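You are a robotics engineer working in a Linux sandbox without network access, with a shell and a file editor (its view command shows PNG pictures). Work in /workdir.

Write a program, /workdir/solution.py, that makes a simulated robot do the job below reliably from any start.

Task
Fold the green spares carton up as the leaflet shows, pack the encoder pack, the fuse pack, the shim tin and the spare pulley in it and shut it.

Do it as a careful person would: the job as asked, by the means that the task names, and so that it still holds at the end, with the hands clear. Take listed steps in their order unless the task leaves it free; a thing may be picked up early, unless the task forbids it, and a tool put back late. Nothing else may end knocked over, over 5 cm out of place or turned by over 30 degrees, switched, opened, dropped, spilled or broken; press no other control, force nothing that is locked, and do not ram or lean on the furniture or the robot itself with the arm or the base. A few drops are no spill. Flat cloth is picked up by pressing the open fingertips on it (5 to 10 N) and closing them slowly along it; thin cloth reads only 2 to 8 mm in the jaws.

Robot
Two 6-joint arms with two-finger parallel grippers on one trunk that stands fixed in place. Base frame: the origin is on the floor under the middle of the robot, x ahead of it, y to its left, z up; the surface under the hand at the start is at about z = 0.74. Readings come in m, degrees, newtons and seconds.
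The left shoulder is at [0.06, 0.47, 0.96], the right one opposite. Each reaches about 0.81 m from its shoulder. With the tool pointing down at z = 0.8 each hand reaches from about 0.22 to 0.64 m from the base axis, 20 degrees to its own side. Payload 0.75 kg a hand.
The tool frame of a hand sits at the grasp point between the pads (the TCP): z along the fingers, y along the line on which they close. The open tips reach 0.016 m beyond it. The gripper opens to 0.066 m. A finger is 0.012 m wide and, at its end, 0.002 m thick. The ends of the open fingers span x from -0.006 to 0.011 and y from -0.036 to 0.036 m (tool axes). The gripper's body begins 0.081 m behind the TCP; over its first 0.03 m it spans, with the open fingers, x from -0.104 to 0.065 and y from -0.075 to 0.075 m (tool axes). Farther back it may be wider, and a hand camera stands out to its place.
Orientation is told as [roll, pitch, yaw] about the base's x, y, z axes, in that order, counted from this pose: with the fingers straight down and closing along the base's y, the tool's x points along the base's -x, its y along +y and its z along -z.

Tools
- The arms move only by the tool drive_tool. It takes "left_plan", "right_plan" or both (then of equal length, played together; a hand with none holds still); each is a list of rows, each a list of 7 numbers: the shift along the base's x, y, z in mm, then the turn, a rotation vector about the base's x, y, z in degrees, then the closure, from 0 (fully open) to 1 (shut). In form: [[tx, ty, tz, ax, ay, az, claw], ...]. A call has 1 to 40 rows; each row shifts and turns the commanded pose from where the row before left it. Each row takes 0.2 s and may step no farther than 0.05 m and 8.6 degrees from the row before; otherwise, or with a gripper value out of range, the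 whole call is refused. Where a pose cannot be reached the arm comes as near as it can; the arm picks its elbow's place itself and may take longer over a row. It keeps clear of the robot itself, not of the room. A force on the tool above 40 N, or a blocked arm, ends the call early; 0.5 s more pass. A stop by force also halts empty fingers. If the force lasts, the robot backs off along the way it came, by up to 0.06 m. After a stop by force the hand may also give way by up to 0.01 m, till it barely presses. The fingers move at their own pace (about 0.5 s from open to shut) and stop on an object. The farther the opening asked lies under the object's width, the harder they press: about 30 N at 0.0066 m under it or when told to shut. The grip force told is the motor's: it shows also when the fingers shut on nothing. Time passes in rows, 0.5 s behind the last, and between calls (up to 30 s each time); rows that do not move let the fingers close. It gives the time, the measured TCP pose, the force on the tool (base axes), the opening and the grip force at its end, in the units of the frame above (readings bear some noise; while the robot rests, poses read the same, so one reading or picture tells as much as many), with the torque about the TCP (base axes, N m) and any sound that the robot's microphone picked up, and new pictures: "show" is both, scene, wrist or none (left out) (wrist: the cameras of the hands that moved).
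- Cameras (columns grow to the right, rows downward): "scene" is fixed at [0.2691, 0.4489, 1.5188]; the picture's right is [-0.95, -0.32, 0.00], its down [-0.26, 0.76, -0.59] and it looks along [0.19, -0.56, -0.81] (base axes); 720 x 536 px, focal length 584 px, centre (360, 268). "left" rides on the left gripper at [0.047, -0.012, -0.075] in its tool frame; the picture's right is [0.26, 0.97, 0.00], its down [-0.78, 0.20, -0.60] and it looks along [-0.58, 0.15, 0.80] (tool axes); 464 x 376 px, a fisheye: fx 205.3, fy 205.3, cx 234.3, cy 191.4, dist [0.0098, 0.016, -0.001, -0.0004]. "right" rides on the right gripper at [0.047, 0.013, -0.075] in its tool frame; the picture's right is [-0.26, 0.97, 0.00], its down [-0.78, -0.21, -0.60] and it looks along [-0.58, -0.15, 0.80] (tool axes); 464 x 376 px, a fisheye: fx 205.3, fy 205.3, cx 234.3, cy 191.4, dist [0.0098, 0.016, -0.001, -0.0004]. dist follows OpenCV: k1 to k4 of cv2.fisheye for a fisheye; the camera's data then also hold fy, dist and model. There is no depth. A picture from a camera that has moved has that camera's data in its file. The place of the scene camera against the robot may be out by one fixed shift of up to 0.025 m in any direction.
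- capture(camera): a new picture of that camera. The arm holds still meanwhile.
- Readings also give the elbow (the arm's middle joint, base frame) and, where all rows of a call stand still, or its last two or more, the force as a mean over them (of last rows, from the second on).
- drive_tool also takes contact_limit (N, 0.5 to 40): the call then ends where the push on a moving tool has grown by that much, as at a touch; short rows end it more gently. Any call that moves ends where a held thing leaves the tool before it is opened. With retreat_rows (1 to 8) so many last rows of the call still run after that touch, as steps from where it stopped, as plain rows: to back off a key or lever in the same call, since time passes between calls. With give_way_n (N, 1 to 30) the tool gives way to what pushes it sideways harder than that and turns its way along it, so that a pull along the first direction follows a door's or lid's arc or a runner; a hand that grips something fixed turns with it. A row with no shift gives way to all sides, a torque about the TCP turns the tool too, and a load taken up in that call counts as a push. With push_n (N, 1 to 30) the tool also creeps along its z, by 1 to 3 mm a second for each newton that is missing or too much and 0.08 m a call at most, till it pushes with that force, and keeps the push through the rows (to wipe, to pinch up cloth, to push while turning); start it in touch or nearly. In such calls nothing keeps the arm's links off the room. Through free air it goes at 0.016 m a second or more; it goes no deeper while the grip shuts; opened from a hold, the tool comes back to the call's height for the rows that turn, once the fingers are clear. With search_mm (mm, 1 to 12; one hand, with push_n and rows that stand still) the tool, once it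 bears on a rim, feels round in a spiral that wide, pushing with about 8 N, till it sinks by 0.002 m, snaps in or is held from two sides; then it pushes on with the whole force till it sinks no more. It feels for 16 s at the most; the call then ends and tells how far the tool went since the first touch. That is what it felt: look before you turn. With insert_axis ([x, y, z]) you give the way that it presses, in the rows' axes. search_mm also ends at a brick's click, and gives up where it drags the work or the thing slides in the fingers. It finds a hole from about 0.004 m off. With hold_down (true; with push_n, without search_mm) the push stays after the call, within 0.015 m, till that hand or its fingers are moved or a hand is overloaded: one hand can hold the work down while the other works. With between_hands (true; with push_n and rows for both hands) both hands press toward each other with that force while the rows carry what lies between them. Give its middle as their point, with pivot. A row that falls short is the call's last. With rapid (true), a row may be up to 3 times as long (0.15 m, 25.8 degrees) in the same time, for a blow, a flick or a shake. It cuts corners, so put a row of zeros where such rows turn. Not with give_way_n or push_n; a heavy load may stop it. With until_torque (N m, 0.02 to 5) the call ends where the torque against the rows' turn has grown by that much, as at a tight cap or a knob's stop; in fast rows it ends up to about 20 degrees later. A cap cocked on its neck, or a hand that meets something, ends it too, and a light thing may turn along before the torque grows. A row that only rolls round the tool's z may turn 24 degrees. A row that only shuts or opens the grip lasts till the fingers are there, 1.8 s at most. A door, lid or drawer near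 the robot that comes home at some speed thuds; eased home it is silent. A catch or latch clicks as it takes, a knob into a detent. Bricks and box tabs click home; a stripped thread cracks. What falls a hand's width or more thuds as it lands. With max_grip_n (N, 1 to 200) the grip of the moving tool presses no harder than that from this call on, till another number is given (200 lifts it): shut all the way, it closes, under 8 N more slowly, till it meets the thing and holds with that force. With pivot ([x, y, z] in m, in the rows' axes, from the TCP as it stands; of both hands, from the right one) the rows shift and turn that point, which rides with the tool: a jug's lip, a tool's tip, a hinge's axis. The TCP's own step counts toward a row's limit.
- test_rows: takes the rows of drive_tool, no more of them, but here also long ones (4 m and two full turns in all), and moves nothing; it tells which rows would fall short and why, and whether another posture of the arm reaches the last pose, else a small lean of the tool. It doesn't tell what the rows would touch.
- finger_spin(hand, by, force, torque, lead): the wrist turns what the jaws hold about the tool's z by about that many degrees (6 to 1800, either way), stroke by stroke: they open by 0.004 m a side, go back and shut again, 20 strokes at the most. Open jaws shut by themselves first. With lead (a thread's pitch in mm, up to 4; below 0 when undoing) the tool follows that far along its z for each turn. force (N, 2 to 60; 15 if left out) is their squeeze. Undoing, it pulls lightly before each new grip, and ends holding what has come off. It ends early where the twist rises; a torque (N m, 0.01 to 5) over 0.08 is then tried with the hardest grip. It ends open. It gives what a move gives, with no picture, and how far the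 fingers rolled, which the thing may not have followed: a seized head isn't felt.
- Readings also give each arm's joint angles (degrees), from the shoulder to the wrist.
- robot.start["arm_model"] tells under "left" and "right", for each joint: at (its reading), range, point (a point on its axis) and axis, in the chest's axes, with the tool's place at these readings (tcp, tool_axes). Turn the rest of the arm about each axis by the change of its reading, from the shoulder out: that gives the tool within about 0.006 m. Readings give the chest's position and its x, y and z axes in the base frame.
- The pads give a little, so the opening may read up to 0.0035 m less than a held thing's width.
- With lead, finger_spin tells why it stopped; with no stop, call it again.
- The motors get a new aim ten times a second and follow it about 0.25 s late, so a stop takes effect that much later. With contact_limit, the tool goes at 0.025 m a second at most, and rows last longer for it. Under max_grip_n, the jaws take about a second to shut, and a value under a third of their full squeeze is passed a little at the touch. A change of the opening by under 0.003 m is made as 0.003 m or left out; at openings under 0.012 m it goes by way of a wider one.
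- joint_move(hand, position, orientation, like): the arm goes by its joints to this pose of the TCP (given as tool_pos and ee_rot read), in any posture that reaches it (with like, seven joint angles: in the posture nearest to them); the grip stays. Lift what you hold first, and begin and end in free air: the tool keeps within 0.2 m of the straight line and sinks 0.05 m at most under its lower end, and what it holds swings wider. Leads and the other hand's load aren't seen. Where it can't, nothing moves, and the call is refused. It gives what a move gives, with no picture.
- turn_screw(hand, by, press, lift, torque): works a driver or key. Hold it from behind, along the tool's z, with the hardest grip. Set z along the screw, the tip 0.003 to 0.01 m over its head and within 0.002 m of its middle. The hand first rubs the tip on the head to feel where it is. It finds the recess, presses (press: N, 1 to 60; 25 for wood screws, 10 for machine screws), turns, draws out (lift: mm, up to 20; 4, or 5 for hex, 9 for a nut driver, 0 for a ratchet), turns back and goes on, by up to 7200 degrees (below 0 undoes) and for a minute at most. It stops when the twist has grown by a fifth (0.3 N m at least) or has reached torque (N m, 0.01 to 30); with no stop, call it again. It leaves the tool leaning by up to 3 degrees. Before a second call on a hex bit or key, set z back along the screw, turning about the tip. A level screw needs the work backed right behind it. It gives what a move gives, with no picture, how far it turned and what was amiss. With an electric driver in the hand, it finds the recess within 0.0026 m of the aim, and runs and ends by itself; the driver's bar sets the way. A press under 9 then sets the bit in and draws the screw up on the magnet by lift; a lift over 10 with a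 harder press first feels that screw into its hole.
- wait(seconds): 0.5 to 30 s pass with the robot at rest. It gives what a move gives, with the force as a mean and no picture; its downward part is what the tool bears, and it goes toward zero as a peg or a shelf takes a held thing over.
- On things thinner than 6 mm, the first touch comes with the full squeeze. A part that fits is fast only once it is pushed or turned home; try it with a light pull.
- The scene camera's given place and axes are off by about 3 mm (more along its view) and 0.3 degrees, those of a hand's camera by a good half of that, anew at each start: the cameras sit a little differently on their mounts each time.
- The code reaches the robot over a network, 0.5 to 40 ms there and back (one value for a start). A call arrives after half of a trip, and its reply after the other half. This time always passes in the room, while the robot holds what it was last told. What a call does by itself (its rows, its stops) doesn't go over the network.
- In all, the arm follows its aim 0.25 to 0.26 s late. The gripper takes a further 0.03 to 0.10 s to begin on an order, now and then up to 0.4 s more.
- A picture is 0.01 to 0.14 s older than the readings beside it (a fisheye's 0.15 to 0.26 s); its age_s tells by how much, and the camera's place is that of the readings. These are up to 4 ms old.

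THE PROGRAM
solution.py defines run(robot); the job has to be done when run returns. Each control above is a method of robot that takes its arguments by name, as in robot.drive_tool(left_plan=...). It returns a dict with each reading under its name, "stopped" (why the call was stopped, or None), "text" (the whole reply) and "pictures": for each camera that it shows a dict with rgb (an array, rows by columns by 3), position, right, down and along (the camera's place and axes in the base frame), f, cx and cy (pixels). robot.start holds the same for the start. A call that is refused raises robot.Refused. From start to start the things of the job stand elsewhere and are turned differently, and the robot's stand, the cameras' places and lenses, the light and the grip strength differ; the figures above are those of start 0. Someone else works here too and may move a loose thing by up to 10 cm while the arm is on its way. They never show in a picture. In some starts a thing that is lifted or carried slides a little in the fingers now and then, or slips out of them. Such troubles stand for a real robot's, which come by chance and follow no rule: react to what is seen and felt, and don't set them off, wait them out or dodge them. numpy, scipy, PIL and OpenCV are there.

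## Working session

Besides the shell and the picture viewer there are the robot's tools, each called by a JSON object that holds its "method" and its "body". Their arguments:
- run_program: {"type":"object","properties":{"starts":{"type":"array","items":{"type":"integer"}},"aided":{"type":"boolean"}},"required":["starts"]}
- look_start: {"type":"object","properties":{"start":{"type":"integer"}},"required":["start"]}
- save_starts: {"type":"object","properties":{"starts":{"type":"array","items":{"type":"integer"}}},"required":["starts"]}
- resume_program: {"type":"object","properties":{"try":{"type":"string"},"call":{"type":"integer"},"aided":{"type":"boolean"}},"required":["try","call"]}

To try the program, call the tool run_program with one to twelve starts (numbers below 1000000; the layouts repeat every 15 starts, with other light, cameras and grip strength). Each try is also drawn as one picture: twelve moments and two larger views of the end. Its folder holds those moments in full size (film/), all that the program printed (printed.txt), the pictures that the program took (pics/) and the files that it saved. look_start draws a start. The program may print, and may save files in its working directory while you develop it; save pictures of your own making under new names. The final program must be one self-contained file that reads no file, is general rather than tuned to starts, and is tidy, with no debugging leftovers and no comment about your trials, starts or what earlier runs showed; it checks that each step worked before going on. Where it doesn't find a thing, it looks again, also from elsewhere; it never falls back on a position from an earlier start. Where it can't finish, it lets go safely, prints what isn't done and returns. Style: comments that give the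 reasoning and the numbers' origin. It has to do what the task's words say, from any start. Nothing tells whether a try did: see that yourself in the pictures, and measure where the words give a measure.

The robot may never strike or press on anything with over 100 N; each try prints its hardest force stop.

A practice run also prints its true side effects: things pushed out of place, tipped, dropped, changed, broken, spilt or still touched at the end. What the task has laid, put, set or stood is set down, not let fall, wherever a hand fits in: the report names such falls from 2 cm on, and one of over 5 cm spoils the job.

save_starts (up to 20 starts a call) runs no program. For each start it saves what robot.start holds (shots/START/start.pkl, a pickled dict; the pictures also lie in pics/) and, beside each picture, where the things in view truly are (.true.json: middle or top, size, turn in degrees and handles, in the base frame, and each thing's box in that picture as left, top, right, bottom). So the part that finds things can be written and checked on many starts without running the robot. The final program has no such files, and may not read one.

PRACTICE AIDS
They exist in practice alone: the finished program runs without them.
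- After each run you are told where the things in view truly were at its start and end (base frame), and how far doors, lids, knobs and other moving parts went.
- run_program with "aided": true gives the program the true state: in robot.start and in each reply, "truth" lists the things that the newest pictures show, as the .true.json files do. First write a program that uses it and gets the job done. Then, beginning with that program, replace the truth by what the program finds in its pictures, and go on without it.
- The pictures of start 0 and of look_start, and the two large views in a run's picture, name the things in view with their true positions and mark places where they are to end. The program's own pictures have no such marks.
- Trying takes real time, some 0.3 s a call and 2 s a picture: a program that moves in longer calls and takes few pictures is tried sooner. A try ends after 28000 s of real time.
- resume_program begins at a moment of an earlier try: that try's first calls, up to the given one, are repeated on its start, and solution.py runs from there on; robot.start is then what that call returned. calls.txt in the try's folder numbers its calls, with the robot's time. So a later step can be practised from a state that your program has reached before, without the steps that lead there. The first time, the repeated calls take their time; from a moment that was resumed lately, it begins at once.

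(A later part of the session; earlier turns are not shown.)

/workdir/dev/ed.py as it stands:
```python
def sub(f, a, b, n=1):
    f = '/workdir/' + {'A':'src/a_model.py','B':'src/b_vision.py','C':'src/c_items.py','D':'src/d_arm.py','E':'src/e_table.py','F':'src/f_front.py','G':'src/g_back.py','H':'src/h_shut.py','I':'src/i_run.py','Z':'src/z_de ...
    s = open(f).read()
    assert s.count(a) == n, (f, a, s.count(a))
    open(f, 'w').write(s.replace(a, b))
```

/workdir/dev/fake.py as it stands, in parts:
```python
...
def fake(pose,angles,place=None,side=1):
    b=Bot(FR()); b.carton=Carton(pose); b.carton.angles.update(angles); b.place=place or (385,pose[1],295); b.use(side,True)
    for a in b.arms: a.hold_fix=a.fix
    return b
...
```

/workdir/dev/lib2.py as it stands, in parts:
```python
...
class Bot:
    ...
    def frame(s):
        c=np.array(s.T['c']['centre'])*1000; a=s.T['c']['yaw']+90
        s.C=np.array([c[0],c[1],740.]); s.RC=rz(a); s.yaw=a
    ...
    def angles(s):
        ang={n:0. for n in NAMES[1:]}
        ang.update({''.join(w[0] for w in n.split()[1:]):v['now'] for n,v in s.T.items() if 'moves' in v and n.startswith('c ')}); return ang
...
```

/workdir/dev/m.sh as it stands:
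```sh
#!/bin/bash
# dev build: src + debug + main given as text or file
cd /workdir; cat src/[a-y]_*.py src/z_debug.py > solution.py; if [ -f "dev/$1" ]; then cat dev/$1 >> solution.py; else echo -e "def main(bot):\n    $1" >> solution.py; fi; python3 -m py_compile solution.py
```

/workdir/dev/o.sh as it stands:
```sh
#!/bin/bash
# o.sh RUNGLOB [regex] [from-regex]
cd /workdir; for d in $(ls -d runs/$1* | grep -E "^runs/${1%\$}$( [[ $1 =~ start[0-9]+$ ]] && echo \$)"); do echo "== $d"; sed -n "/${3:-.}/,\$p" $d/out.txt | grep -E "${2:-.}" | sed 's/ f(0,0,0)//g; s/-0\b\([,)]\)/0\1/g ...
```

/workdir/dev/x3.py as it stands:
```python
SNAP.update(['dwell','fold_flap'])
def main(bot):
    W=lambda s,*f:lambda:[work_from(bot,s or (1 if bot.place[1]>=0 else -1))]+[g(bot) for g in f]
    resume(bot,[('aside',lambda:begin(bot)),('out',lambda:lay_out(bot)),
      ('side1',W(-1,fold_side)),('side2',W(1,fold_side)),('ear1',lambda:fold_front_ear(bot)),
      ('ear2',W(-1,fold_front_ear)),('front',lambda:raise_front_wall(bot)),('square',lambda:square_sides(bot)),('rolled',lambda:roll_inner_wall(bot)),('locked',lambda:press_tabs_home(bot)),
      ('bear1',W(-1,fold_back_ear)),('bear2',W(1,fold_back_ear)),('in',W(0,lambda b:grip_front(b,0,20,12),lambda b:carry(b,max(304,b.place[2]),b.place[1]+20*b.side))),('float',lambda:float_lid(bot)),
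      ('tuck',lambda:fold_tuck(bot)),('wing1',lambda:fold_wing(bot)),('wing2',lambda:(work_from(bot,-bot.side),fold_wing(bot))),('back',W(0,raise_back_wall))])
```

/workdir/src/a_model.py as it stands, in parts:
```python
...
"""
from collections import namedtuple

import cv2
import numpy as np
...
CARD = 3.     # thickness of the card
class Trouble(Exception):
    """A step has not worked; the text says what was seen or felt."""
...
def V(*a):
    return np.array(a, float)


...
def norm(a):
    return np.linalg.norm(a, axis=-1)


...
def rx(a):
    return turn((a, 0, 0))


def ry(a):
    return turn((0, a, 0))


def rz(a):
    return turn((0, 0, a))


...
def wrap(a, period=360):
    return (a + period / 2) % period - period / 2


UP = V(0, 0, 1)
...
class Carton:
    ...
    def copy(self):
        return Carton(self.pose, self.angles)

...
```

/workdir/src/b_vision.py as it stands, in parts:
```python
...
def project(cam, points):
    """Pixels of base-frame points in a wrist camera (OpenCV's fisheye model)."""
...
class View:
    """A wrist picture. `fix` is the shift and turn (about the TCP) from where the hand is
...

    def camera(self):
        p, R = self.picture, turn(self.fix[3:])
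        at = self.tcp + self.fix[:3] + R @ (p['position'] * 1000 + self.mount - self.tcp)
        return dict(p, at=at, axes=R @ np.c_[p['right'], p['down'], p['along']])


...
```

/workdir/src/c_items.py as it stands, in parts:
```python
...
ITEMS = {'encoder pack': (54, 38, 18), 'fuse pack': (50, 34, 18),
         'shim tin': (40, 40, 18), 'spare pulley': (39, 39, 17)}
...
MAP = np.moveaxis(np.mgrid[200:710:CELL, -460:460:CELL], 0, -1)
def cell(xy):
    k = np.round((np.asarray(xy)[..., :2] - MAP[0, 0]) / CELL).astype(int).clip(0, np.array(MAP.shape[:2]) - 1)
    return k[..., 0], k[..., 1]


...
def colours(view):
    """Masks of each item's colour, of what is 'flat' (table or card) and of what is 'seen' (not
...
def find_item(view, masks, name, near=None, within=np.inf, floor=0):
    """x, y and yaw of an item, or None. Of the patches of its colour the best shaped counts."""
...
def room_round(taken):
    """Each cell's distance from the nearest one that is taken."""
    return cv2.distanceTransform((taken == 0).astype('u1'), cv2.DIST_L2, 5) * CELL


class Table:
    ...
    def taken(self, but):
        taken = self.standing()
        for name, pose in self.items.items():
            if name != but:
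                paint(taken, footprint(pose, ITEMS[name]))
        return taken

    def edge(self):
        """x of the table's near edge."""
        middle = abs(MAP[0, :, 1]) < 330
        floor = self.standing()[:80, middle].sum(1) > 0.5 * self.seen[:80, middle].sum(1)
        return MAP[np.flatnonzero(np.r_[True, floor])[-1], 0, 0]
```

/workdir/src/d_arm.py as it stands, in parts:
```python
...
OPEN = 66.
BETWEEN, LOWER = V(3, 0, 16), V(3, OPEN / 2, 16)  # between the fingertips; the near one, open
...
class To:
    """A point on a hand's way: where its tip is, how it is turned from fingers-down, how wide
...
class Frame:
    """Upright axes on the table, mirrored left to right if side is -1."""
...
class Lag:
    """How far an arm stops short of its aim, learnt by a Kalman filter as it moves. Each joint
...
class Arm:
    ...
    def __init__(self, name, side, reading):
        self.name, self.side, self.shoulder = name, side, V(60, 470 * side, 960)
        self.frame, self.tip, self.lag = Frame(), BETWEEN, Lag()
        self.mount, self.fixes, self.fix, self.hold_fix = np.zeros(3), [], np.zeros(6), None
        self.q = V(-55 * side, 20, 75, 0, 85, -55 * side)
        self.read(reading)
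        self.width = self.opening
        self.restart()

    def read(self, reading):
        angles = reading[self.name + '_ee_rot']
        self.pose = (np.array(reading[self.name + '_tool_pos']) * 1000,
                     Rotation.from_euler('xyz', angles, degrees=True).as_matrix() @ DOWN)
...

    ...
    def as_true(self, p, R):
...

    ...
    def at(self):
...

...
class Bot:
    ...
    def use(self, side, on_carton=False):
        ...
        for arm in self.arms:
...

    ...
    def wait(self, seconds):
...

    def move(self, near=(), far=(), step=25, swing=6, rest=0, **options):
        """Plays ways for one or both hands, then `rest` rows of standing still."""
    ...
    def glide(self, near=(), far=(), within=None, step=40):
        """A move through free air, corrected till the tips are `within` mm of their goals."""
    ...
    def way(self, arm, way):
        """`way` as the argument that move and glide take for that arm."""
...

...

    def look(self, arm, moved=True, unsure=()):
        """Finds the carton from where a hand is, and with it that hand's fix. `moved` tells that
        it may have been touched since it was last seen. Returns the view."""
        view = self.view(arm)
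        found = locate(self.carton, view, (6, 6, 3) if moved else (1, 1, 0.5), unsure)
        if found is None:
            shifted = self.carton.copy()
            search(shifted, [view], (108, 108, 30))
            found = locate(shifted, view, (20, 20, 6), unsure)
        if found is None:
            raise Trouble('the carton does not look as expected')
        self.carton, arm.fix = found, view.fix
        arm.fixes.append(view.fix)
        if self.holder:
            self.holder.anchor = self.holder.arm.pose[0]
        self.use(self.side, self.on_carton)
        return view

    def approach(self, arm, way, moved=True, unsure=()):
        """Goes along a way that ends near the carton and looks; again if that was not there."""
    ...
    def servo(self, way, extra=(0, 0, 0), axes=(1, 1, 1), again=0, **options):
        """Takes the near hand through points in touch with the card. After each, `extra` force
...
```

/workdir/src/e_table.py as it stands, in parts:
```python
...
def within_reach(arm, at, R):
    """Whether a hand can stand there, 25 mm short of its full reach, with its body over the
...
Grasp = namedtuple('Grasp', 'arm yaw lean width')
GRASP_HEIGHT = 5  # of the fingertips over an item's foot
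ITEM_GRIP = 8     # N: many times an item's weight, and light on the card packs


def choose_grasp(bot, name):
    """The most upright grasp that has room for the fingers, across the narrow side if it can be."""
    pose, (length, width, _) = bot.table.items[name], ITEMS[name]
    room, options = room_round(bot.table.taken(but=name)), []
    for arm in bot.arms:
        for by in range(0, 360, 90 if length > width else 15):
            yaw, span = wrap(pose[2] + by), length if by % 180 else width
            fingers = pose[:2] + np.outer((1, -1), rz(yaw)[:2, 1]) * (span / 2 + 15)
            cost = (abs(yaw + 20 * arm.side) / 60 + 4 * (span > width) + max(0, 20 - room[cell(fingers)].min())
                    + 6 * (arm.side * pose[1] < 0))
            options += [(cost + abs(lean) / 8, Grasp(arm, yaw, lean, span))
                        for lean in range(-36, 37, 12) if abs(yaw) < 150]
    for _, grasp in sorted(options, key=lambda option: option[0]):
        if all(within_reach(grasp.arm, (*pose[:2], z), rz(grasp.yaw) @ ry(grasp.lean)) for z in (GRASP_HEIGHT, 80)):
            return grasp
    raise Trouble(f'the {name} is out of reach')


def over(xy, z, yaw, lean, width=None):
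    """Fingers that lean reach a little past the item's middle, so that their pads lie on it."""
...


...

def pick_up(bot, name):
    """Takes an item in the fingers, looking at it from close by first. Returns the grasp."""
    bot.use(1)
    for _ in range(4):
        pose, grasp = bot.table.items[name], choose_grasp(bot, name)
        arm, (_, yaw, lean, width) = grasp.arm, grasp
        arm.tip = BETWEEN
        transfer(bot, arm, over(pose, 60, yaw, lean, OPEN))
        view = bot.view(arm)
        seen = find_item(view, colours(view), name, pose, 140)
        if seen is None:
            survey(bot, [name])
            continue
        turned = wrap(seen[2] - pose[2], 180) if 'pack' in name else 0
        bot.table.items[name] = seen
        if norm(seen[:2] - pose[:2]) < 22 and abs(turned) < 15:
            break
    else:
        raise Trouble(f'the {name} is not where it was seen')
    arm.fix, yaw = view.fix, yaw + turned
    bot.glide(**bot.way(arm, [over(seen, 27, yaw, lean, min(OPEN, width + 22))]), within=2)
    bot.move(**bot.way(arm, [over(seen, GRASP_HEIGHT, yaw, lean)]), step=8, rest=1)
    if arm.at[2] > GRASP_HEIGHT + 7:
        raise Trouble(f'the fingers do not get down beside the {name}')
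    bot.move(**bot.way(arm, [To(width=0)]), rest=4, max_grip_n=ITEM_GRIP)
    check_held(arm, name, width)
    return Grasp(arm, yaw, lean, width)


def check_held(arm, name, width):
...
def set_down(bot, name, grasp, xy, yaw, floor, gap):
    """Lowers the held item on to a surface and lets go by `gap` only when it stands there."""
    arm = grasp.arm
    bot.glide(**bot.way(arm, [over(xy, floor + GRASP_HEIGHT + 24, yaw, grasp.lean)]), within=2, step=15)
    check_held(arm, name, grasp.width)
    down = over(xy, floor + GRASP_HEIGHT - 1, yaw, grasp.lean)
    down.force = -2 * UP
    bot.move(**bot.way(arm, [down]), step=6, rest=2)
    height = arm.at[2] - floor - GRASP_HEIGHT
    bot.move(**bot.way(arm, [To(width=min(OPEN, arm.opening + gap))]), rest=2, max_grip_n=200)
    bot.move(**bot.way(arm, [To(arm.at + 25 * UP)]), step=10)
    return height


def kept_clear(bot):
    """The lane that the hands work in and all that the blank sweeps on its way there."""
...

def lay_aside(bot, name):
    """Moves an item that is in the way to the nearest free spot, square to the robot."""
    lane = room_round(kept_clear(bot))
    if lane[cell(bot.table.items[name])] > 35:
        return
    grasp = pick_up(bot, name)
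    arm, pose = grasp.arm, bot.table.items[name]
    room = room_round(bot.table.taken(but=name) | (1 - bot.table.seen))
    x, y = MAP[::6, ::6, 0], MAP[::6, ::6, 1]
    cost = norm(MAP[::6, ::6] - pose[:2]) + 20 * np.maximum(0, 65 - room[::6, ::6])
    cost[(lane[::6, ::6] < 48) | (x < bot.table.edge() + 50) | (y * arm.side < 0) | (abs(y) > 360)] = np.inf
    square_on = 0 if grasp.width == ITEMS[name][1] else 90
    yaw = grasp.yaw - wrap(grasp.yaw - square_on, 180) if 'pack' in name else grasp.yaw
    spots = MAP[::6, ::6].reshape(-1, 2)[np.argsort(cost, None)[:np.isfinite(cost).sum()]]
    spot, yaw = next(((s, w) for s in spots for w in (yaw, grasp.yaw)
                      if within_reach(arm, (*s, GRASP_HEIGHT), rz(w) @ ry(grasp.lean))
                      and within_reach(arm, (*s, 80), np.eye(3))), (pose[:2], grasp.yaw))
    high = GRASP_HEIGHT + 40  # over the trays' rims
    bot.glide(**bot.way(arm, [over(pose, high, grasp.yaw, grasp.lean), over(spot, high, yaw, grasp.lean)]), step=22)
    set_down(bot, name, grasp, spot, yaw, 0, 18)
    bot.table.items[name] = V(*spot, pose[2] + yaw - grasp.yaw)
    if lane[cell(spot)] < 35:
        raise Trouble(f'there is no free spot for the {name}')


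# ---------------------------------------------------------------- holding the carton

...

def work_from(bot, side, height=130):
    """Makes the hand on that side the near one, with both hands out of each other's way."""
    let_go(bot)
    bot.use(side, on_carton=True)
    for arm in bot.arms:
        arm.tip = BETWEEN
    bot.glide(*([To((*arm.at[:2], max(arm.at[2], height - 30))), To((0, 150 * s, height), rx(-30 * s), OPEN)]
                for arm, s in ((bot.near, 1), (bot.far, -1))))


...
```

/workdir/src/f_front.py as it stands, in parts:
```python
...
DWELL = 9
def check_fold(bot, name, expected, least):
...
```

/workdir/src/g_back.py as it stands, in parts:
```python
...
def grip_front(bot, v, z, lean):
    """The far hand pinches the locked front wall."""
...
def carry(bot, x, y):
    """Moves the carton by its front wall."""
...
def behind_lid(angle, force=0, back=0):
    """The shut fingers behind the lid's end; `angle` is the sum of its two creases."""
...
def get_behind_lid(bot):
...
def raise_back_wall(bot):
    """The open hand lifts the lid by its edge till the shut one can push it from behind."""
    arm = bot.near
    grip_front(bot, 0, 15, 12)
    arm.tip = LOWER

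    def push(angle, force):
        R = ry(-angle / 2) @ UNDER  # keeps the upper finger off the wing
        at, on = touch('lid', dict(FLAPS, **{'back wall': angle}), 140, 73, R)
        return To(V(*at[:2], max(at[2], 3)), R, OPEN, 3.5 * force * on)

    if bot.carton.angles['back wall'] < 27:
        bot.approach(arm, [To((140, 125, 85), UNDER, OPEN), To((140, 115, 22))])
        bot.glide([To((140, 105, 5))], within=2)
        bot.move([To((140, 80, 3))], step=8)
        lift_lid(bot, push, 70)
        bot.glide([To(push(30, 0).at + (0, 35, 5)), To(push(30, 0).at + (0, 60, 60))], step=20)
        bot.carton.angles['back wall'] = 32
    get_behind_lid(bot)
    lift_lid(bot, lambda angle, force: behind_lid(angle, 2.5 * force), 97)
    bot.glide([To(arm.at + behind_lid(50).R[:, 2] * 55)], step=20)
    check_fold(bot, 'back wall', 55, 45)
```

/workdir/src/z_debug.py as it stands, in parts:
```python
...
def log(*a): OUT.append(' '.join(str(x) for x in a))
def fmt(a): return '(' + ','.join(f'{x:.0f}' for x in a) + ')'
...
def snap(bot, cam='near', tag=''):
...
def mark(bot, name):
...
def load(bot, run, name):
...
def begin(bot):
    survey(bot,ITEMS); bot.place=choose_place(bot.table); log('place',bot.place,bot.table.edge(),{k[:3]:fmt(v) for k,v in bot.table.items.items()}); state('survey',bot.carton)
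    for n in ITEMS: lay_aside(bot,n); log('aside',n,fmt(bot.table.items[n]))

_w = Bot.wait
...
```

{"method": "resume_program", "body": {"try": "053_start13", "call": 416, "aided": true}}

```text
start 13: the program ran to its end; ended at 733 s after 29 calls; force stops 0; side effects: kit box front is still touched; kit box inner is still touched; picture: runs/054_start13/film.png
truly, at the start (base frame, m): green spares carton middle [0.401, -0.005, 0.741], turned -90.0 degrees; encoder pack middle [0.282, 0.165, 0.749], turned -58.0 degrees; green spares carton inside top [0.403, -0.005, 0.743], turned -90.0 degrees; fuse pack middle [0.343, -0.231, 0.749], turned -85.0 degrees; shim tin middle [0.512, -0.162, 0.749], turned 178.0 degrees; spare pulley middle [0.508, 0.212, 0.748], turned -80.0 degrees; green spares carton left front ear middle [0.315, 0.108, 0.741], turned to -0.0 degrees (shut 90.0, open 0.0); green spares carton left side middle [0.4, 0.109, 0.741], turned to 0.0 degrees (shut 90.0, open 0.0); green spares carton front wall middle [0.318, -0.005, 0.741], turned to -0.0 degrees (shut 90.0, open 0.0); green spares carton wall top middle [0.293, -0.005, 0.741], turned to -0.0 degrees (shut 90.0, open 0.0); green spares carton inner wall middle [0.269, -0.005, 0.741], turned to 0.0 degrees (shut 90.0, open 0.0); green spares carton left back ear middle [0.483, 0.109, 0.741], turned to 0.0 degrees (shut 90.0, open 0.0); green spares carton right front ear middle [0.316, -0.118, 0.741], turned to -0.0 degrees (shut 90.0, open 0.0); green spares carton right side middle [0.402, -0.118, 0.741], turned to 0.0 degrees (shut 90.0, open 0.0); yellow tray middle [0.405, 0.32, 0.752], turned -180.0 degrees; green spares carton back wall middle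 [0.484, -0.004, 0.741], turned to -0.0 degrees (shut 90.0, open 0.0)
truly, at the end (base frame, m): green spares carton middle [0.309, 0.012, 0.742], turned -94.0 degrees; encoder pack middle [0.266, 0.253, 0.749], turned -1.0 degrees; green spares carton inside top [0.311, 0.012, 0.743], turned -94.0 degrees; fuse pack middle [0.347, -0.248, 0.749], turned 1.0 degrees; shim tin middle [0.375, -0.329, 0.749], turned 178.0 degrees; spare pulley middle [0.541, 0.251, 0.748], turned -80.0 degrees; green spares carton inner wall middle [0.254, 0.016, 0.763], turned to 91.4 degrees (shut 90.0, open 0.0); green spares carton front wall middle [0.247, 0.016, 0.763], turned to 89.5 degrees (shut 90.0, open 0.0); green spares carton wall top middle [0.25, 0.016, 0.785], turned to 89.3 degrees (shut 90.0, open 0.0); green spares carton left lid wing middle [0.434, 0.088, 0.828], turned to 103.1 degrees (shut 90.0, open 0.0); green spares carton lid flap middle [0.461, 0.003, 0.865], turned to 102.5 degrees (shut 90.0, open 0.0); green spares carton right side middle [0.303, -0.078, 0.764], turned to 91.7 degrees (shut 90.0, open 0.0); green spares carton left side middle [0.315, 0.103, 0.764], turned to 91.7 degrees (shut 90.0, open 0.0); green spares carton lid middle [0.438, 0.004, 0.815], turned to 0.9 degrees (shut 90.0, open 0.0); green spares carton left back ear middle [0.37, 0.075, 0.763], turned to 92.3 degrees (shut 90.0, open 0.0); green spares carton right back ear middle [0.362, -0.058, 0.763], turned to 91.4 degrees (shut 90.0, open 0.0)
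truly, parts that move: green spares carton left front ear turns from 90 (shut) to 0 (open) degrees: -0 at the start, -0 to 89.6 on the way, 89.6 at the end; green spares carton left side turns from 90 (shut) to 0 (open) degrees: 0 at the start, 0 to 91.7 on the way, 91.7 at the end; green spares carton front wall turns from 90 (shut) to 0 (open) degrees: -0 at the start, -0 to 90.5 on the way, 89.5 at the end; green spares carton wall top turns from 90 (shut) to 0 (open) degrees: -0 at the start, -0 to 89.7 on the way, 89.3 at the end; green spares carton inner wall turns from 90 (shut) to 0 (open) degrees: 0 at the start, 0 to 91.4 on the way, 91.4 at the end; green spares carton left back ear turns from 90 (shut) to 0 (open) degrees: 0 at the start, 0 to 92.4 on the way, 92.3 at the end; green spares carton right front ear turns from 90 (shut) to 0 (open) degrees: -0 at the start, -0 to 89.9 on the way, 89.6 at the end; green spares carton right side turns from 90 (shut) to 0 (open) degrees: 0 at the start, 0 to 91.7 on the way, 91.7 at the end
```

```bash
cd /workdir; W=190 dev/o.sh 054_start13 . 'raise_back_wall:1681' | sed 's/lbe=92 rbe=9.//'; sed -n '/^def find_item/,$p' src/c_items.py; sed -n '1,/^def find_item/p' src/c_items.py
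```

```text
== runs/054_start13
[690] raise_back_wall:1681 L(138,80,3) e(-1.6,-0.2,0.2) F(-8,4,3) w66/0 
[692] lift_lid:1556 L(115,78,61) e(3.8,4.8,-2.8) f(-3,0,2) F(9,-2,-6) w66/1 
[693] lift_lid:1557 L(105,79,68) e(3.6,4.5,-2.2) f(-3,0,1) F(9,-2,-6) w66/1 R(-64,3,15) e(-1.4,2.8,0.4) f(2,0,-4) F(-3,-3,8) w8/33 
[694] lift_lid:1557 L(103,78,68) e(2.3,4.2,-1.4) f(-5,1,3) F(9,-2,-6) w66/2 R(-64,3,15) e(-1.3,2.7,0.4) f(3,-1,-4) F(-3,-2,9) w8/33 
   >> #2 dwell true (307,13,-4) est None tilt 3  bw=65 l=5 llw=103 rlw=103 lf=102
[705] lift_lid:1559 L(132,74,38) e(0.4,1.3,-3.0) F(-6,3,2) w66/0 
[707] raise_back_wall:1683 L(137,133,87) e(0.5,-0.4,-1.5) F(7,-4,-4) w66/0 
[708] get_behind_lid:1662 L(130,112,110) e(0.9,1.0,0.2) F(8,-3,-5) w66/0 
[710] get_behind_lid:1663 L(224,81,78) e(1.2,-1.4,1.4) F(-13,6,1) w66/0 
   >> #3 get_behind_lid:1663 l m0.87 fix(-2.1,-1.2,-3.3,1.1,-1.2,-1.1) true (309,12,-4) est (0.7,2.6,-0.5) tilt 1  fw=89~85 bw=32 llw=103 rlw=103 lf=102
[712] get_behind_lid:1664 L(217,51,48) e(0.3,1.3,1.0) F(-14,7,4) w0/26 
[716] lift_lid:1556 L(76,47,134) e(-4.8,-2.7,-1.4) f(-2,0,0) F(11,-7,-2) w0/26 
[717] lift_lid:1557 L(54,43,136) e(-5.2,-2.8,-0.8) f(-2,0,0) F(10,-7,-1) w0/26 R(-63,2,15) e(1.8,2.2,0.3) f(1,-1,-4) F(0,4,10) w8/33 
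[717] lift_lid:1557 L(56,45,135) e(-2.6,-0.7,-1.3) f(-1,0,0) F(9,-6,-2) w0/25 R(-63,2,15) e(1.8,2.3,0.3) f(1,-1,-4) F(-1,0,8) w8/33 
   >> #4 dwell true (309,12,-4) est None tilt 1  bw=89 l=8 llw=103 rlw=103 lf=102
[730] lift_lid:1559 L(176,52,89) e(0.3,2.2,1.0) F(-11,5,2) w0/26 
[732] raise_back_wall:1687 L(182,88,130) e(1.4,2.2,-1.7) F(14,-5,-3) w0/26 
   >> #5 raise_back_wall:1688 l m0.92 fix(-1.5,-0.8,-3.2,1.7,-0.4,-1.3) true (309,12,-4) est (0.9,2.2,-0.5)   fw=90~85 bw=89~48 llw=103~99 rlw=103 lf=102
MARK back call 445 t 733.4
END t=733 calls=445 pics=6 real=86 cpu=2 from 16:39:18
def find_item(view, masks, name, near=None, within=np.inf, floor=0):
    """x, y and yaw of an item, or None. Of the patches of its colour the best shaped counts."""
    size = ITEMS[name]
    patch = from_above(view, masks[name], floor + size[2])
    patch = cv2.morphologyEx(patch, cv2.MORPH_OPEN, square(2))
    patch = cv2.morphologyEx(patch, cv2.MORPH_CLOSE, disc(16 if name == 'shim tin' else 7))  # over the print
    best = (3., None)
    for contour in cv2.findContours(patch, cv2.RETR_EXTERNAL, cv2.CHAIN_APPROX_SIMPLE)[0]:
        hull = cv2.convexHull(contour)
        area = cv2.contourArea(hull)
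        if 0.5 < area * CELL ** 2 / (size[0] * size[1]) < 2.2 and cv2.contourArea(contour) > 0.75 * area:
            pose, misfit = match_outline(MAP[hull[:, 0, 1], hull[:, 0, 0]], size, view.camera()['at'],
                                         TABLE + floor + size[2])
            if misfit < best[0] and (near is None or norm(pose[:2] - near[:2]) < within):
                best = misfit, pose
    view.misfit = best[0]
    return best[1]


def footprint(pose, size, grow=0):
    """Points round an item's foot."""
    length, width, _ = size
    a = np.arange(0, 360, 30)
    rim = np.c_[cosd(a), sind(a)]
    rim = (np.sign(rim) if length > width else rim) * (V(length, width) / 2 + grow)
    return pose[:2] + rim @ rz(pose[2])[:2, :2].T


def paint(image, outline):
    rows, columns = cell(outline)
    cv2.fillPoly(image, [np.c_[columns, rows].astype('i4')], 1)


def room_round(taken):
    """Each cell's distance from the nearest one that is taken."""
    return cv2.distanceTransform((taken == 0).astype('u1'), cv2.DIST_L2, 5) * CELL


class Table:
    """Where the items lie and what else stands on the table."""

    def __init__(self):
        self.items, self.packed = {}, {}
        self.seen, self.flat = np.zeros((2, *MAP.shape[:2]), 'u1')

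    def take_in(self, view, side):
        """Adds a view from above by the hand on that side. Returns the items it shows."""
        masks, shown = colours(view), []
        flat = masks['flat'].astype('u1')
        for name, size in ITEMS.items():
            pose = None if name in self.packed else find_item(view, masks, name)
            if pose is None:
                continue
            corners = [(*p, TABLE + z) for p in footprint(pose, size, 5) for z in (0, size[2])]
            cv2.fillConvexPoly(flat, cv2.convexHull(project(view.camera(), np.array(corners)).astype('i4')), 1)
            if side * pose[1] > 0 or name not in self.items:  # a hand judges best what it will pick up
                self.items[name] = pose
            shown.append(name)
        self.seen |= from_above(view, masks['seen'], 0)
        self.flat |= from_above(view, flat & masks['seen'], 0)  # parallax hides a different strip each time
        return shown

    def standing(self):
        """What stands about, without the thin rim of the card."""
        return cv2.morphologyEx(self.seen & (1 - self.flat), cv2.MORPH_OPEN, disc(9))

    def taken(self, but):
        taken = self.standing()
        for name, pose in self.items.items():
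            if name != but:
                paint(taken, footprint(pose, ITEMS[name]))
        return taken

    def edge(self):
        """x of the table's near edge."""
        middle = abs(MAP[0, :, 1]) < 330
        floor = self.standing()[:80, middle].sum(1) > 0.5 * self.seen[:80, middle].sum(1)
        return MAP[np.flatnonzero(np.r_[True, floor])[-1], 0, 0]


# ---------------------------------------------------------------- seeing the spares

# Length, width and height, measured in the pictures; what is as long as wide is round.
ITEMS = {'encoder pack': (54, 38, 18), 'fuse pack': (50, 34, 18),
         'shim tin': (40, 40, 18), 'spare pulley': (39, 39, 17)}

# The part of the table that the arms work on, as a map with a cell every CELL mm.
CELL = 1.5
MAP = np.moveaxis(np.mgrid[200:710:CELL, -460:460:CELL], 0, -1)


def cell(xy):
    k = np.round((np.asarray(xy)[..., :2] - MAP[0, 0]) / CELL).astype(int).clip(0, np.array(MAP.shape[:2]) - 1)
    return k[..., 0], k[..., 1]


def disc(diameter):
    return cv2.getStructuringElement(cv2.MORPH_ELLIPSE, (int(diameter / CELL) | 1,) * 2)


def colours(view):
    """Masks of each item's colour, of what is 'flat' (table or card) and of what is 'seen' (not
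    behind an arm). Colours are taken against the table's, which takes out the camera's cast."""
    r, g, b = cv2.split(view.rgb)
    red, yellow = (r - g) / (view.bright + 15), (g - b) / (view.bright + 15)
    wood = (red > 0.02) & (red < 0.13) & (yellow > 0.04) & (yellow < 0.18)
    wood &= view.bright > 0.5 * np.percentile(view.bright, 80)
    if wood.sum() < 500:
        raise Trouble('the table is not in view')
    red, yellow = red - np.median(red[wood]), yellow - np.median(yellow[wood])
    light = view.bright / np.median(view.bright[wood])
    card = (red < -0.12) & (yellow > -0.11) & (view.green > 0.5)
    dark = (light < 0.5) & (abs(red + 0.04) < 0.06) & (yellow > -0.16) & (yellow < -0.02) | (light < 0.15)
    _, parts, sizes, _ = cv2.connectedComponentsWithStats(cv2.morphologyEx(dark.astype('u1'), cv2.MORPH_OPEN, square(3)))
    arms = (parts > 0) & (sizes[parts, cv2.CC_STAT_AREA] > 12000)  # they join the dark rim
    seen = cv2.dilate(arms.astype('u1'), square(5)) == 0
    return {'encoder pack': (yellow < -0.16) & (red < -0.08),
            'fuse pack': (yellow > 0.09) & (abs(red) < 0.07),
            'shim tin': seen & (light > 0.45) & (yellow < -0.04) & (yellow > -0.15) & (red < -0.02) & ~card,
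            'spare pulley': seen & dark,
            'flat': card | (abs(red) < 0.04) & (abs(yellow) < 0.05) & ~dark,
            'seen': seen}


def from_above(view, mask, z):
    """A mask laid on the map, as if all that it shows lay at height z over the table."""
    pixels = project(view.camera(), np.dstack([MAP, np.full(MAP.shape[:2], TABLE + z)]))
    return (sample(mask.astype('f4'), pixels) > 0.5).astype('u1')


def match_outline(outline, size, eye, top):
    """Place and yaw of the block or drum whose outline, thrown from the eye on the plane of its
    top, is most like a convex outline; and how far they still differ (mm)."""
    length, width, height = size
    angles = np.arange(0, 360, 10)
    ways = np.c_[cosd(angles), sind(angles)]
    reach = (outline @ ways.T).max(0)
    shrink = (eye[2] - top) / (eye[2] - top + height)  # the foot is farther from the eye
    A, fits = np.c_[ways, np.ones(len(ways))], []
    for yaw in np.arange(0, 180, 2) if length > width else [0]:
        half = ((length * abs(cosd(angles - yaw)) + width * abs(sind(angles - yaw))) / 2
                if length > width else width / 2)
        x = np.r_[outline.mean(0), 0]
        for _ in range(3):
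            rim = ways @ x[:2] + half
            miss = reach - x[2] - np.maximum(rim, shrink * rim + (1 - shrink) * ways @ eye[:2])
            x = x + np.linalg.lstsq(A, miss, rcond=None)[0]
        fits.append((np.hypot(miss.std(), x[2] / 2), x[0], x[1], yaw))
    misfit, *pose = min(fits)
    return V(*pose), misfit


def find_item(view, masks, name, near=None, within=np.inf, floor=0):
```

```bash
cd /workdir; python3 - <<'E'
exec(open('/workdir/dev/ed.py').read())
sub('E','''def choose_grasp(bot, name):
    """The most upright grasp that has room for the fingers, across the narrow side if it can be."""
''','''def choose_grasp(bot, name, to_pack):
    """The most upright grasp that has room for the fingers, across the narrow side if it can be.
    To go in the carton it has to be across that side and at the packing lean, or it is None."""
''')
sub('E','''            cost = (abs(yaw + 20 * arm.side) / 60 + 4 * (span > width) + max(0, 20 - room[cell(fingers)].min())
                    + 6 * (arm.side * pose[1] < 0))
            options += [(cost + abs(lean) / 8, Grasp(arm, yaw, lean, span))
                        for lean in range(-36, 37, 12) if abs(yaw) < 150]
''','''            tight = max(0, 20 - room[cell(fingers)].min())
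            cost = abs(yaw + 20 * arm.side) / 60 + 4 * (span > width) + tight + 6 * (arm.side * pose[1] < 0)
            leans = [PACKING_LEAN] * (span == width and tight < 10) if to_pack else range(-36, 37, 12)
            options += [(cost + abs(lean) / 8, Grasp(arm, yaw, lean, span)) for lean in leans if abs(yaw) < 150]
''')
sub('E','''            return grasp
    raise Trouble(f'the {name} is out of reach')
''','''            return grasp
    if not to_pack:
        raise Trouble(f'the {name} is out of reach')
    return None
''')
sub('E',"ITEM_GRIP = 8     # N: many times an item's weight, and light on the card packs\n","ITEM_GRIP = 8     # N: many times an item's weight, and light on the card packs\nPACKING_LEAN = -12  # keeps the hand's cameras off the open lid\n")
sub('E','''def pick_up(bot, name):''','''def pick_up(bot, name, to_pack=False):''')
sub('E',"choose_grasp(bot, name)\n","choose_grasp(bot, name, to_pack) or choose_grasp(bot, name, False)\n")
s=open('src/e_table.py').read()
a=s.index('def lay_aside'); b=s.index('# ---------------------------------------------------------------- holding')
s=s[:a]+'''def in_the_way(bot, name):
    return room_round(kept_clear(bot))[cell(bot.table.items[name])] < 35


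def lay_aside(bot, name, grasp):
    """Puts the held item on the nearest free spot from which it can be packed, square to the robot."""
    arm, pose = grasp.arm, bot.table.items[name]
    lane, room = room_round(kept_clear(bot)), room_round(bot.table.taken(but=name) | (1 - bot.table.seen))
    x, y = MAP[::6, ::6, 0], MAP[::6, ::6, 1]
    cost = norm(MAP[::6, ::6] - pose[:2]) + 20 * np.maximum(0, 65 - room[::6, ::6])
    cost[(lane[::6, ::6] < 48) | (x < bot.table.edge() + 50) | (y * arm.side < 0) | (abs(y) > 360)] = np.inf
    square_on = 0 if grasp.width == ITEMS[name][1] else 90
    yaw = grasp.yaw - wrap(grasp.yaw - square_on, 180) if 'pack' in name else grasp.yaw
    spots = MAP[::6, ::6].reshape(-1, 2)[np.argsort(cost, None)[:np.isfinite(cost).sum()]]
    spot, yaw = next(((s, w) for s in spots for w in (yaw, grasp.yaw)
                      if within_reach(arm, (*s, GRASP_HEIGHT), rz(w) @ ry(grasp.lean))
                      and all(within_reach(arm, (*s, z), ry(PACKING_LEAN)) for z in (GRASP_HEIGHT, 80))),
                     (pose[:2], grasp.yaw))
    bot.glide(**bot.way(arm, [over(pose, CARRIED, grasp.yaw, grasp.lean), over(spot, CARRIED, yaw, grasp.lean)]), step=22)
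    set_down(bot, name, grasp, spot, yaw, 0, 18)
    bot.table.items[name] = V(*spot, pose[2] + yaw - grasp.yaw)
    if in_the_way(bot, name):
        raise Trouble(f'there is no free spot for the {name}')


'''+s[b:]
s=s.replace("ITEM_GRIP = 8 ","CARRIED = GRASP_HEIGHT + 40  # over the trays' rims\nITEM_GRIP = 8 ")
open('src/e_table.py','w').write(s)
sub('Z',"    for n in ITEMS: lay_aside(bot,n); log('aside',n,fmt(bot.table.items[n]))","    for n in ITEMS:\n        if in_the_way(bot,n): lay_aside(bot,n,pick_up(bot,n)); log('aside',n,fmt(bot.table.items[n]))")
sub('D','''    def look(self, arm, moved=True, unsure=()):''','''    def look(self, arm, moved=True, unsure=()):''')
sub('D','''        view = self.view(arm)
        found = locate''','''        view = self.view(arm)
        if arm.load:
            view.hide(arm.pose[0] + np.array(list(product((-30, 34), (-22, 22), (0, 24)))) @ arm.pose[1].T + view.fix[:3])
        found = locate''')
sub('D',"        self.frame, self.tip, self.lag = Frame(), BETWEEN, Lag()","        self.frame, self.tip, self.lag, self.load = Frame(), BETWEEN, Lag(), None")
sub('A',"from collections import namedtuple\n","from collections import namedtuple\nfrom itertools import product\n")
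sub('B','''    def camera(self):''','''    def hide(self, corners):
        """Leaves out what lies behind a convex thing."""
        cv2.fillConvexPoly(self.free, cv2.convexHull(project(self.camera(), corners).astype('i4')), 0)

    def camera(self):''')
sub('E',"    check_held(arm, name, width)\n    return Grasp","    check_held(arm, name, width)\n    arm.load = name\n    return Grasp")
sub('E',"    bot.move(**bot.way(arm, [To(arm.at + 25 * UP)]), step=10)\n    return height\n","    arm.load = None\n    bot.move(**bot.way(arm, [To(arm.at + 25 * arm.as_true(*arm.goal)[1][:, 2])]), step=10)\n")
sub('E',"    height = arm.at[2] - floor - GRASP_HEIGHT\n","")
sub('G',"    check_fold(bot, 'back wall', 55, 45)\n","    check_fold(bot, 'back wall', 50, 40)\n")
open('src/h_shut.py','w').write('''
# ---------------------------------------------------------------- packing and shutting

# Each spare's place (u, v) in the order of packing. They leave room for the fingers, and for
# the tuck and the wings, which come down at u < -43 and |v| > 77.
SPOTS = {'encoder pack': (-10, 46), 'fuse pack': (25, -47), 'shim tin': (33, 3), 'spare pulley': (-18, -9)}
OVER_WALLS = GRASP_HEIGHT + 60


def push_out(bot):
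    """Makes room between the robot and the carton for a hand at its front."""
    carry(bot, max(340, bot.table.edge() + 80), bot.place[1])


def pack(bot, name):
    grasp = pick_up(bot, name, to_pack=True)
    if grasp.lean != PACKING_LEAN or grasp.width > ITEMS[name][1]:
        lay_aside(bot, name, grasp)
        grasp = pick_up(bot, name, to_pack=True)
    arm, spot = grasp.arm, SPOTS[name]
    bot.glide(**bot.way(arm, [over(bot.table.items[name], CARRIED, grasp.yaw, grasp.lean)]), step=15)
    bot.use(1, on_carton=True)
    beside = (0, 165 * arm.side)
    bot.glide(**bot.way(arm, [over(beside, CARRIED, 0, grasp.lean), over(beside, OVER_WALLS, 0, grasp.lean)]), step=22)
    check_held(arm, name, grasp.width)
    bot.approach(arm, [over(spot, OVER_WALLS, 0, grasp.lean)])
    set_down(bot, name, grasp, spot, 0, CARD, 6)
    bot.glide(**bot.way(arm, [over(spot, 70, 0, grasp.lean), over((-15, 0), 80, 0, grasp.lean, OPEN)]))
    view = bot.look(arm)
    seen = find_item(view, colours(view), name, bot.carton.pose, 100, CARD)
    if seen is None:
        raise Trouble(f'the {name} is not to be seen in the carton')
    bot.table.packed[name] = V(*(seen[:2] - bot.carton.pose[:2]) @ arm.frame.axes[:2, :2], seen[2] - bot.carton.pose[2])
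    log('packed', name, bot.table.packed[name], view.misfit)
    del bot.table.items[name]
    bot.glide(**bot.way(arm, [To((-10, 160 * arm.side, 110))]))


def shut_lid(bot):
    near, far = bot.near, bot.far
    grip_front(bot, -55, 30, 38)
    get_behind_lid(bot)
    bot.move([behind_lid(a, 2) for a in np.arange(bot.carton.angles['back wall'] + 5, 90, 8)], step=12)
    bot.servo([behind_lid(a, 3.5) for a in (95, 105, 115, 123, 130)])
    bot.wait(5)
    bot.holder = None

    def down(angle, force):
        to = behind_lid(angle)
        return To(to.at, to.R, force=(-0.3 * force, 0, -force))

    bot.move([down(130, 4)], [To(width=20)], rest=2)
    bot.move(far=[To(far.at + far.as_true(*far.goal)[1][:, 2] * 40)], step=10)
    bot.glide(far=[To((-58, -170, 100), width=OPEN)])
    mark(bot, 'half')
    bot.servo([down(a, 4) for a in (138, 146, 154, 162, 168, 174, 178)])
    heard = bot.move([To(behind_lid(180).at, force=-f * UP) for f in (6, 10, 15)], rest=4)
    snap(bot)
    bot.wait(DWELL)
    bot.move([behind_lid(a) for a in (180, 175, 165, 150, 130)], step=8)
    snap(bot, 'far')
    bot.wait(DWELL)
''')
sub('dev/x3.py',"('back',W(0,raise_back_wall))","('back',W(0,raise_back_wall)),('pushed',lambda:(push_out(bot),work_from(bot,1))),*[('p'+n[:3],lambda n=n:pack(bot,n)) for n in SPOTS],('shut',W(0,shut_lid))")
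sub('dev/x3.py',"'fold_flap'","'shut_lid'")
E
dev/m.sh x3.py
```

```text
(no output)
```

{"method": "resume_program", "body": {"try": "054_start13", "call": 445, "aided": true}}

```text
start 13: the program ran to its end; ended at 856 s after 82 calls; force stops 0; side effects: none; picture: runs/055_start13/film.png
truly, at the start (base frame, m): green spares carton middle [0.401, -0.005, 0.741], turned -90.0 degrees; encoder pack middle [0.282, 0.165, 0.749], turned -58.0 degrees; green spares carton inside top [0.403, -0.005, 0.743], turned -90.0 degrees; fuse pack middle [0.343, -0.231, 0.749], turned -85.0 degrees; shim tin middle [0.512, -0.162, 0.749], turned 178.0 degrees; spare pulley middle [0.508, 0.212, 0.748], turned -80.0 degrees; green spares carton left front ear middle [0.315, 0.108, 0.741], turned to -0.0 degrees (shut 90.0, open 0.0); green spares carton left side middle [0.4, 0.109, 0.741], turned to 0.0 degrees (shut 90.0, open 0.0); green spares carton front wall middle [0.318, -0.005, 0.741], turned to -0.0 degrees (shut 90.0, open 0.0); green spares carton wall top middle [0.293, -0.005, 0.741], turned to -0.0 degrees (shut 90.0, open 0.0); green spares carton inner wall middle [0.269, -0.005, 0.741], turned to 0.0 degrees (shut 90.0, open 0.0); green spares carton left back ear middle [0.483, 0.109, 0.741], turned to 0.0 degrees (shut 90.0, open 0.0); green spares carton right front ear middle [0.316, -0.118, 0.741], turned to -0.0 degrees (shut 90.0, open 0.0); green spares carton right side middle [0.402, -0.118, 0.741], turned to 0.0 degrees (shut 90.0, open 0.0); yellow tray middle [0.405, 0.32, 0.752], turned -180.0 degrees; green spares carton back wall middle [0.484, -0.004, 0.741], turned to -0.0 degrees (shut 90.0, open 0.0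)
truly, at the end (base frame, m): green spares carton middle [0.337, -0.001, 0.741], turned -89.0 degrees; encoder pack middle [0.329, 0.049, 0.752], turned 4.0 degrees; green spares carton inside top [0.338, -0.001, 0.743], turned -89.0 degrees; fuse pack middle [0.362, -0.049, 0.752], turned 3.0 degrees; shim tin middle [0.365, 0.0, 0.752], turned 149.0 degrees; spare pulley middle [0.317, -0.01, 0.751], turned -66.0 degrees; green spares carton wall top middle [0.278, -0.002, 0.785], turned to 88.1 degrees (shut 90.0, open 0.0); green spares carton front wall middle [0.275, -0.002, 0.763], turned to 89.3 degrees (shut 90.0, open 0.0); green spares carton right front ear middle [0.279, -0.066, 0.762], turned to 89.6 degrees (shut 90.0, open 0.0); green spares carton right side middle [0.338, -0.092, 0.763], turned to 91.7 degrees (shut 90.0, open 0.0); green spares carton left side middle [0.335, 0.09, 0.763], turned to 91.5 degrees (shut 90.0, open 0.0); green spares carton back wall middle [0.413, 0.0, 0.757], turned to 45.2 degrees (shut 90.0, open 0.0); green spares carton right back ear middle [0.395, -0.067, 0.762], turned to 91.4 degrees (shut 90.0, open 0.0); green spares carton left back ear middle [0.393, 0.066, 0.762], turned to 92.3 degrees (shut 90.0, open 0.0); green spares carton lid middle [0.468, 0.001, 0.813], turned to 0.7 degrees (shut 90.0, open 0.0); green spares carton right lid wing middle [0.46, -0.083, 0.825], turned to 103.0 degrees (shut 90.0, open 0.0)
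truly, parts that move: green spares carton left front ear turns from 90 (shut) to 0 (open) degrees: -0 at the start, -0 to 89.6 on the way, 89.6 at the end; green spares carton left side turns from 90 (shut) to 0 (open) degrees: 0 at the start, 0 to 91.7 on the way, 91.5 at the end; green spares carton front wall turns from 90 (shut) to 0 (open) degrees: -0 at the start, -0 to 90.5 on the way, 89.3 at the end; green spares carton wall top turns from 90 (shut) to 0 (open) degrees: -0 at the start, -0 to 89.7 on the way, 88.1 at the end; green spares carton inner wall turns from 90 (shut) to 0 (open) degrees: 0 at the start, 0 to 91.4 on the way, 90.9 at the end; green spares carton left back ear turns from 90 (shut) to 0 (open) degrees: 0 at the start, 0 to 92.4 on the way, 92.3 at the end; green spares carton right front ear turns from 90 (shut) to 0 (open) degrees: -0 at the start, -0 to 89.6 on the way, 89.6 at the end; green spares carton right side turns from 90 (shut) to 0 (open) degrees: 0 at the start, 0 to 91.7 on the way, 91.7 at the end
```

```bash
cd /workdir; W=170 dev/o.sh 055_start13 '>>|MARK|FAIL|CRASH|STOP|NEAR|reach|packed|END|set_down' | sed 's/lbe=92 rbe=9.//; s/llw=103 rlw=103 lf=102//' | tail -42
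```

```text
== runs/055_start13
MARK pushed call 450 t 743.7
[755] set_down:1126 L(271,251,29) e(-1.2,0.3,0.2) F(0,-1,3) w37/8 
[757] set_down:1130 L(271,251,4) e(-1.2,0.5,-0.4) f(0,0,-2) F(0,-1,11) w37/8 
[758] set_down:1131 L(270,252,2) e(-2.4,0.9,-1.9) F(0,-1,2) w55/0 
[759] set_down:1133 L(271,251,28) e(1.7,-1.0,1.2) F(4,-4,-6) w55/0 
   >> #2 pack:1726 l m0.78 fix(-1.1,-0.5,-0.2,1.2,-1.6,-1.4) true (337,-3,2) est (1.5,0.7,-1.5)   fw=89~85 bw=46 llw=103~99 rlw=103 lf=102
[774] set_down:1126 L(-8,46,32) e(0.6,0.2,0.4) F(-4,7,2) w37/8 
[776] set_down:1130 L(-9,48,9) e(-0.6,2.5,1.7) f(0,0,-2) F(-3,6,11) w37/8 
[777] set_down:1131 L(-9,48,5) e(-0.9,2.3,-1.7) F(-1,3,3) w43/0 
[778] set_down:1133 L(-14,48,28) e(1.0,0.0,-1.4) F(5,-9,-4) w43/0 
   >> #3 pack:1729 l m0.83 fix(-0.1,-1.3,-1.1,0.9,-1.9,-1.1) true (337,0,1) est (-1.1,-1.9,-1.3)   fw=89~86 bw=45 
packed encoder pack [ -3.1  51.1 178.3] 0.8488944069281369
MARK penc call 477 t 782.9
   >> #5 pack:1726 r m0.83 fix(1.5,-2.4,-0.5,-2.1,1.2,-1.3) true (337,0,1) est (-3.9,2.8,1.2)   fw=89~85 bw=45 
[799] set_down:1126 R(26,-47,33) e(-0.4,-0.1,0.7) F(-4,-6,3) w33/8 
[801] set_down:1130 R(26,-46,8) e(-0.6,0.7,0.6) f(0,0,-2) F(-3,-4,6) w33/8 
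[802] set_down:1131 R(26,-47,6) e(-0.6,-0.1,-1.1) F(-4,-4,2) w39/0 
[803] set_down:1133 R(22,-47,29) e(1.2,0.0,-1.0) F(6,8,-5) w39/0 
[805] pack:1728 R(-17,2,81) e(-3.6,1.5,1.1) F(-5,-9,1) w66/0 !!NEAR {'hands': 3}
   >> #6 pack:1729 r m0.85 fix(1.8,-0.8,-0.6,-2.3,0.7,-0.7) true (337,0,1) est (-6.8,4.3,1.3)   fw=89~85 bw=45 
packed fuse pack [ 28.9 -45.5   1.7] 0.5683056377306633
MARK pfus call 495 t 808.0
   >> #8 pack:1726 r m0.78 fix(0.3,-0.6,-1.3,-2.0,0.5,-0.8) true (337,0,1) est (-5.8,3.9,1.2)   fw=89~85 bw=45 
[824] set_down:1126 R(36,4,33) e(1.1,0.6,1.3) F(1,1,2) w39/8 
[826] set_down:1130 R(34,1,6) e(-0.7,-1.7,-1.1) f(0,0,-2) F(-1,-1,4) w39/8 
[827] set_down:1131 R(34,1,6) e(-0.5,-1.9,-1.4) F(-4,-6,2) w45/0 
[828] set_down:1133 R(29,1,28) e(0.1,-0.4,-2.0) F(7,11,-4) w45/0 
[830] pack:1728 R(-15,0,78) e(-1.9,0.4,-1.8) F(6,11,-2) w66/0 !!NEAR {'hands': 3}
   >> #9 pack:1729 r m0.87 fix(1.0,-0.7,-0.6,-2.4,0.3,-0.8) true (337,-1,1) est (-6.4,4.6,1.2)   fw=89~85 bw=45 
packed shim tin [35.7  3.1 -2.2] 2.47357585089549
MARK pshi call 512 t 833.2
[848] pack:1726 L(-18,-10,65) e(-1.5,-1.1,0.3) F(-4,10,0) w38/9 !!NEAR {'hands': 7}
   >> #11 pack:1726 l m0.87 fix(-1.8,0.5,-1.0,1.0,-1.4,-0.7) true (337,-1,1) est (-5.2,0.5,-0.5)   fw=89~86 bw=45 
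[850] set_down:1126 L(-16,-8,32) e(0.3,0.5,0.4) F(-5,9,2) w38/8 
[852] set_down:1130 L(-17,-9,8) e(-0.3,-0.0,1.3) f(0,0,-2) F(0,-2,6) w38/9 
[853] set_down:1131 L(-17,-7,4) e(-0.1,1.9,-2.5) F(-2,4,2) w44/0 
[854] set_down:1133 L(-21,-7,27) e(1.3,0.1,-1.8) F(6,-12,-6) w44/0 
[856] pack:1728 L(-13,0,79) e(0.8,-0.4,-1.0) F(6,-13,-4) w66/0 !!NEAR {'hands': 4}
   >> #12 pack:1729 l m0.84 fix(-1.7,-0.2,-0.9,0.9,-1.4,-1.0) true (337,-1,1) est (-4.3,-0.3,-0.8)   fw=89~85 bw=45 
FAIL the spare pulley is not to be seen in the carton 1732
END t=856 calls=527 pics=13 real=124 cpu=3 from 16:44:37
```

```bash
cd /workdir; cat > /tmp/t.py <<'E'
exec(open('/workdir/dev/fake.py').read())
P=pickle.load(open('/workdir/runs/055_start13/log.pkl','rb')); p=P[12]
v=View(p['pic'],p['tcp'],p['mount'],p['fix']); m=colours(v)
im=p['pic']['rgb'].copy(); o=im//3
for n,c in (('spare pulley',(255,0,0)),('shim tin',(255,255,255)),('fuse pack',(255,255,0)),('encoder pack',(0,0,255))): o[m[n]]=c
o[~m['seen']]=(80,0,80)
cv2.imwrite('/tmp/m.png',np.hstack([im,o])[...,::-1])
E
python3 /tmp/t.py
```

```text
(no output)
```

View /tmp/m.png

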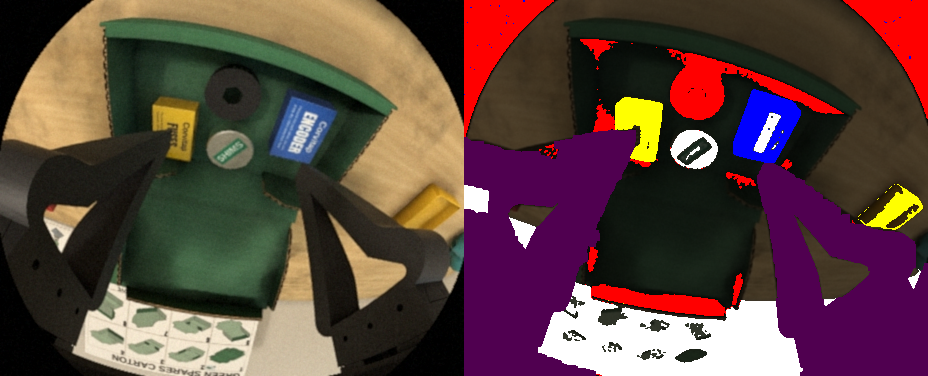

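```bash
cd /workdir; python3 - <<'E'
exec(open('/workdir/dev/ed.py').read())
sub('C',"'spare pulley': seen & dark,","'spare pulley': seen & dark & (view.green < 0.25),")
sub('H',"To((-10, 160 * arm.side, 110))","To((-10, 190 * arm.side, 110))")
E
cat >> /tmp/t.py <<'E'
for i in (3,6,9,12):
  p=P[i]; v=View(p['pic'],p['tcp'],p['mount'],p['fix']); m=colours(v)
  for n in ITEMS:
    r=find_item(v,m,n,V(337,0),100,CARD); print(i,n,r,round(v.misfit,1),end=' | ')
  print()
E
python3 /tmp/t.py; sed -i "s/lambda:(push_out(bot),work_from(bot,1))/lambda:(push_out(bot),work_from(bot,1,out=190))/" dev/x3.py; python3 - <<'E'
exec(open('/workdir/dev/ed.py').read())
sub('E',"def work_from(bot, side, height=130):","def work_from(bot, side, height=130, out=150):")
sub('E',"To((0, 150 * s, height), rx(-30 * s), OPEN)","To((0, out * s, height), rx(-30 * s), OPEN)")
E
dev/m.sh x3.py
```

```text
3 encoder pack [333.1  49.3 178. ] 0.8 | 3 fuse pack None 3.0 | 3 shim tin None 3.0 | 3 spare pulley None 3.0 | 
6 encoder pack [326.2  55.    2. ] 0.6 | 6 fuse pack [360.8 -40.    4. ] 0.6 | 6 shim tin None 3.0 | 6 spare pulley None 3.0 | 
9 encoder pack [324.8  56.9   4. ] 0.7 | 9 fuse pack [361.2 -43.1   4. ] 0.5 | 9 shim tin [366.1   8.1   0. ] 2.5 | 9 spare pulley None 3.0 | 
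12 encoder pack [328.8  52.5   4. ] 0.6 | 12 fuse pack [359.1 -46.1  12. ] 2.5 | 12 shim tin [367.7   2.8   0. ] 2.4 | 12 spare pulley [316.4  -7.7   0. ] 0.8 | 
```

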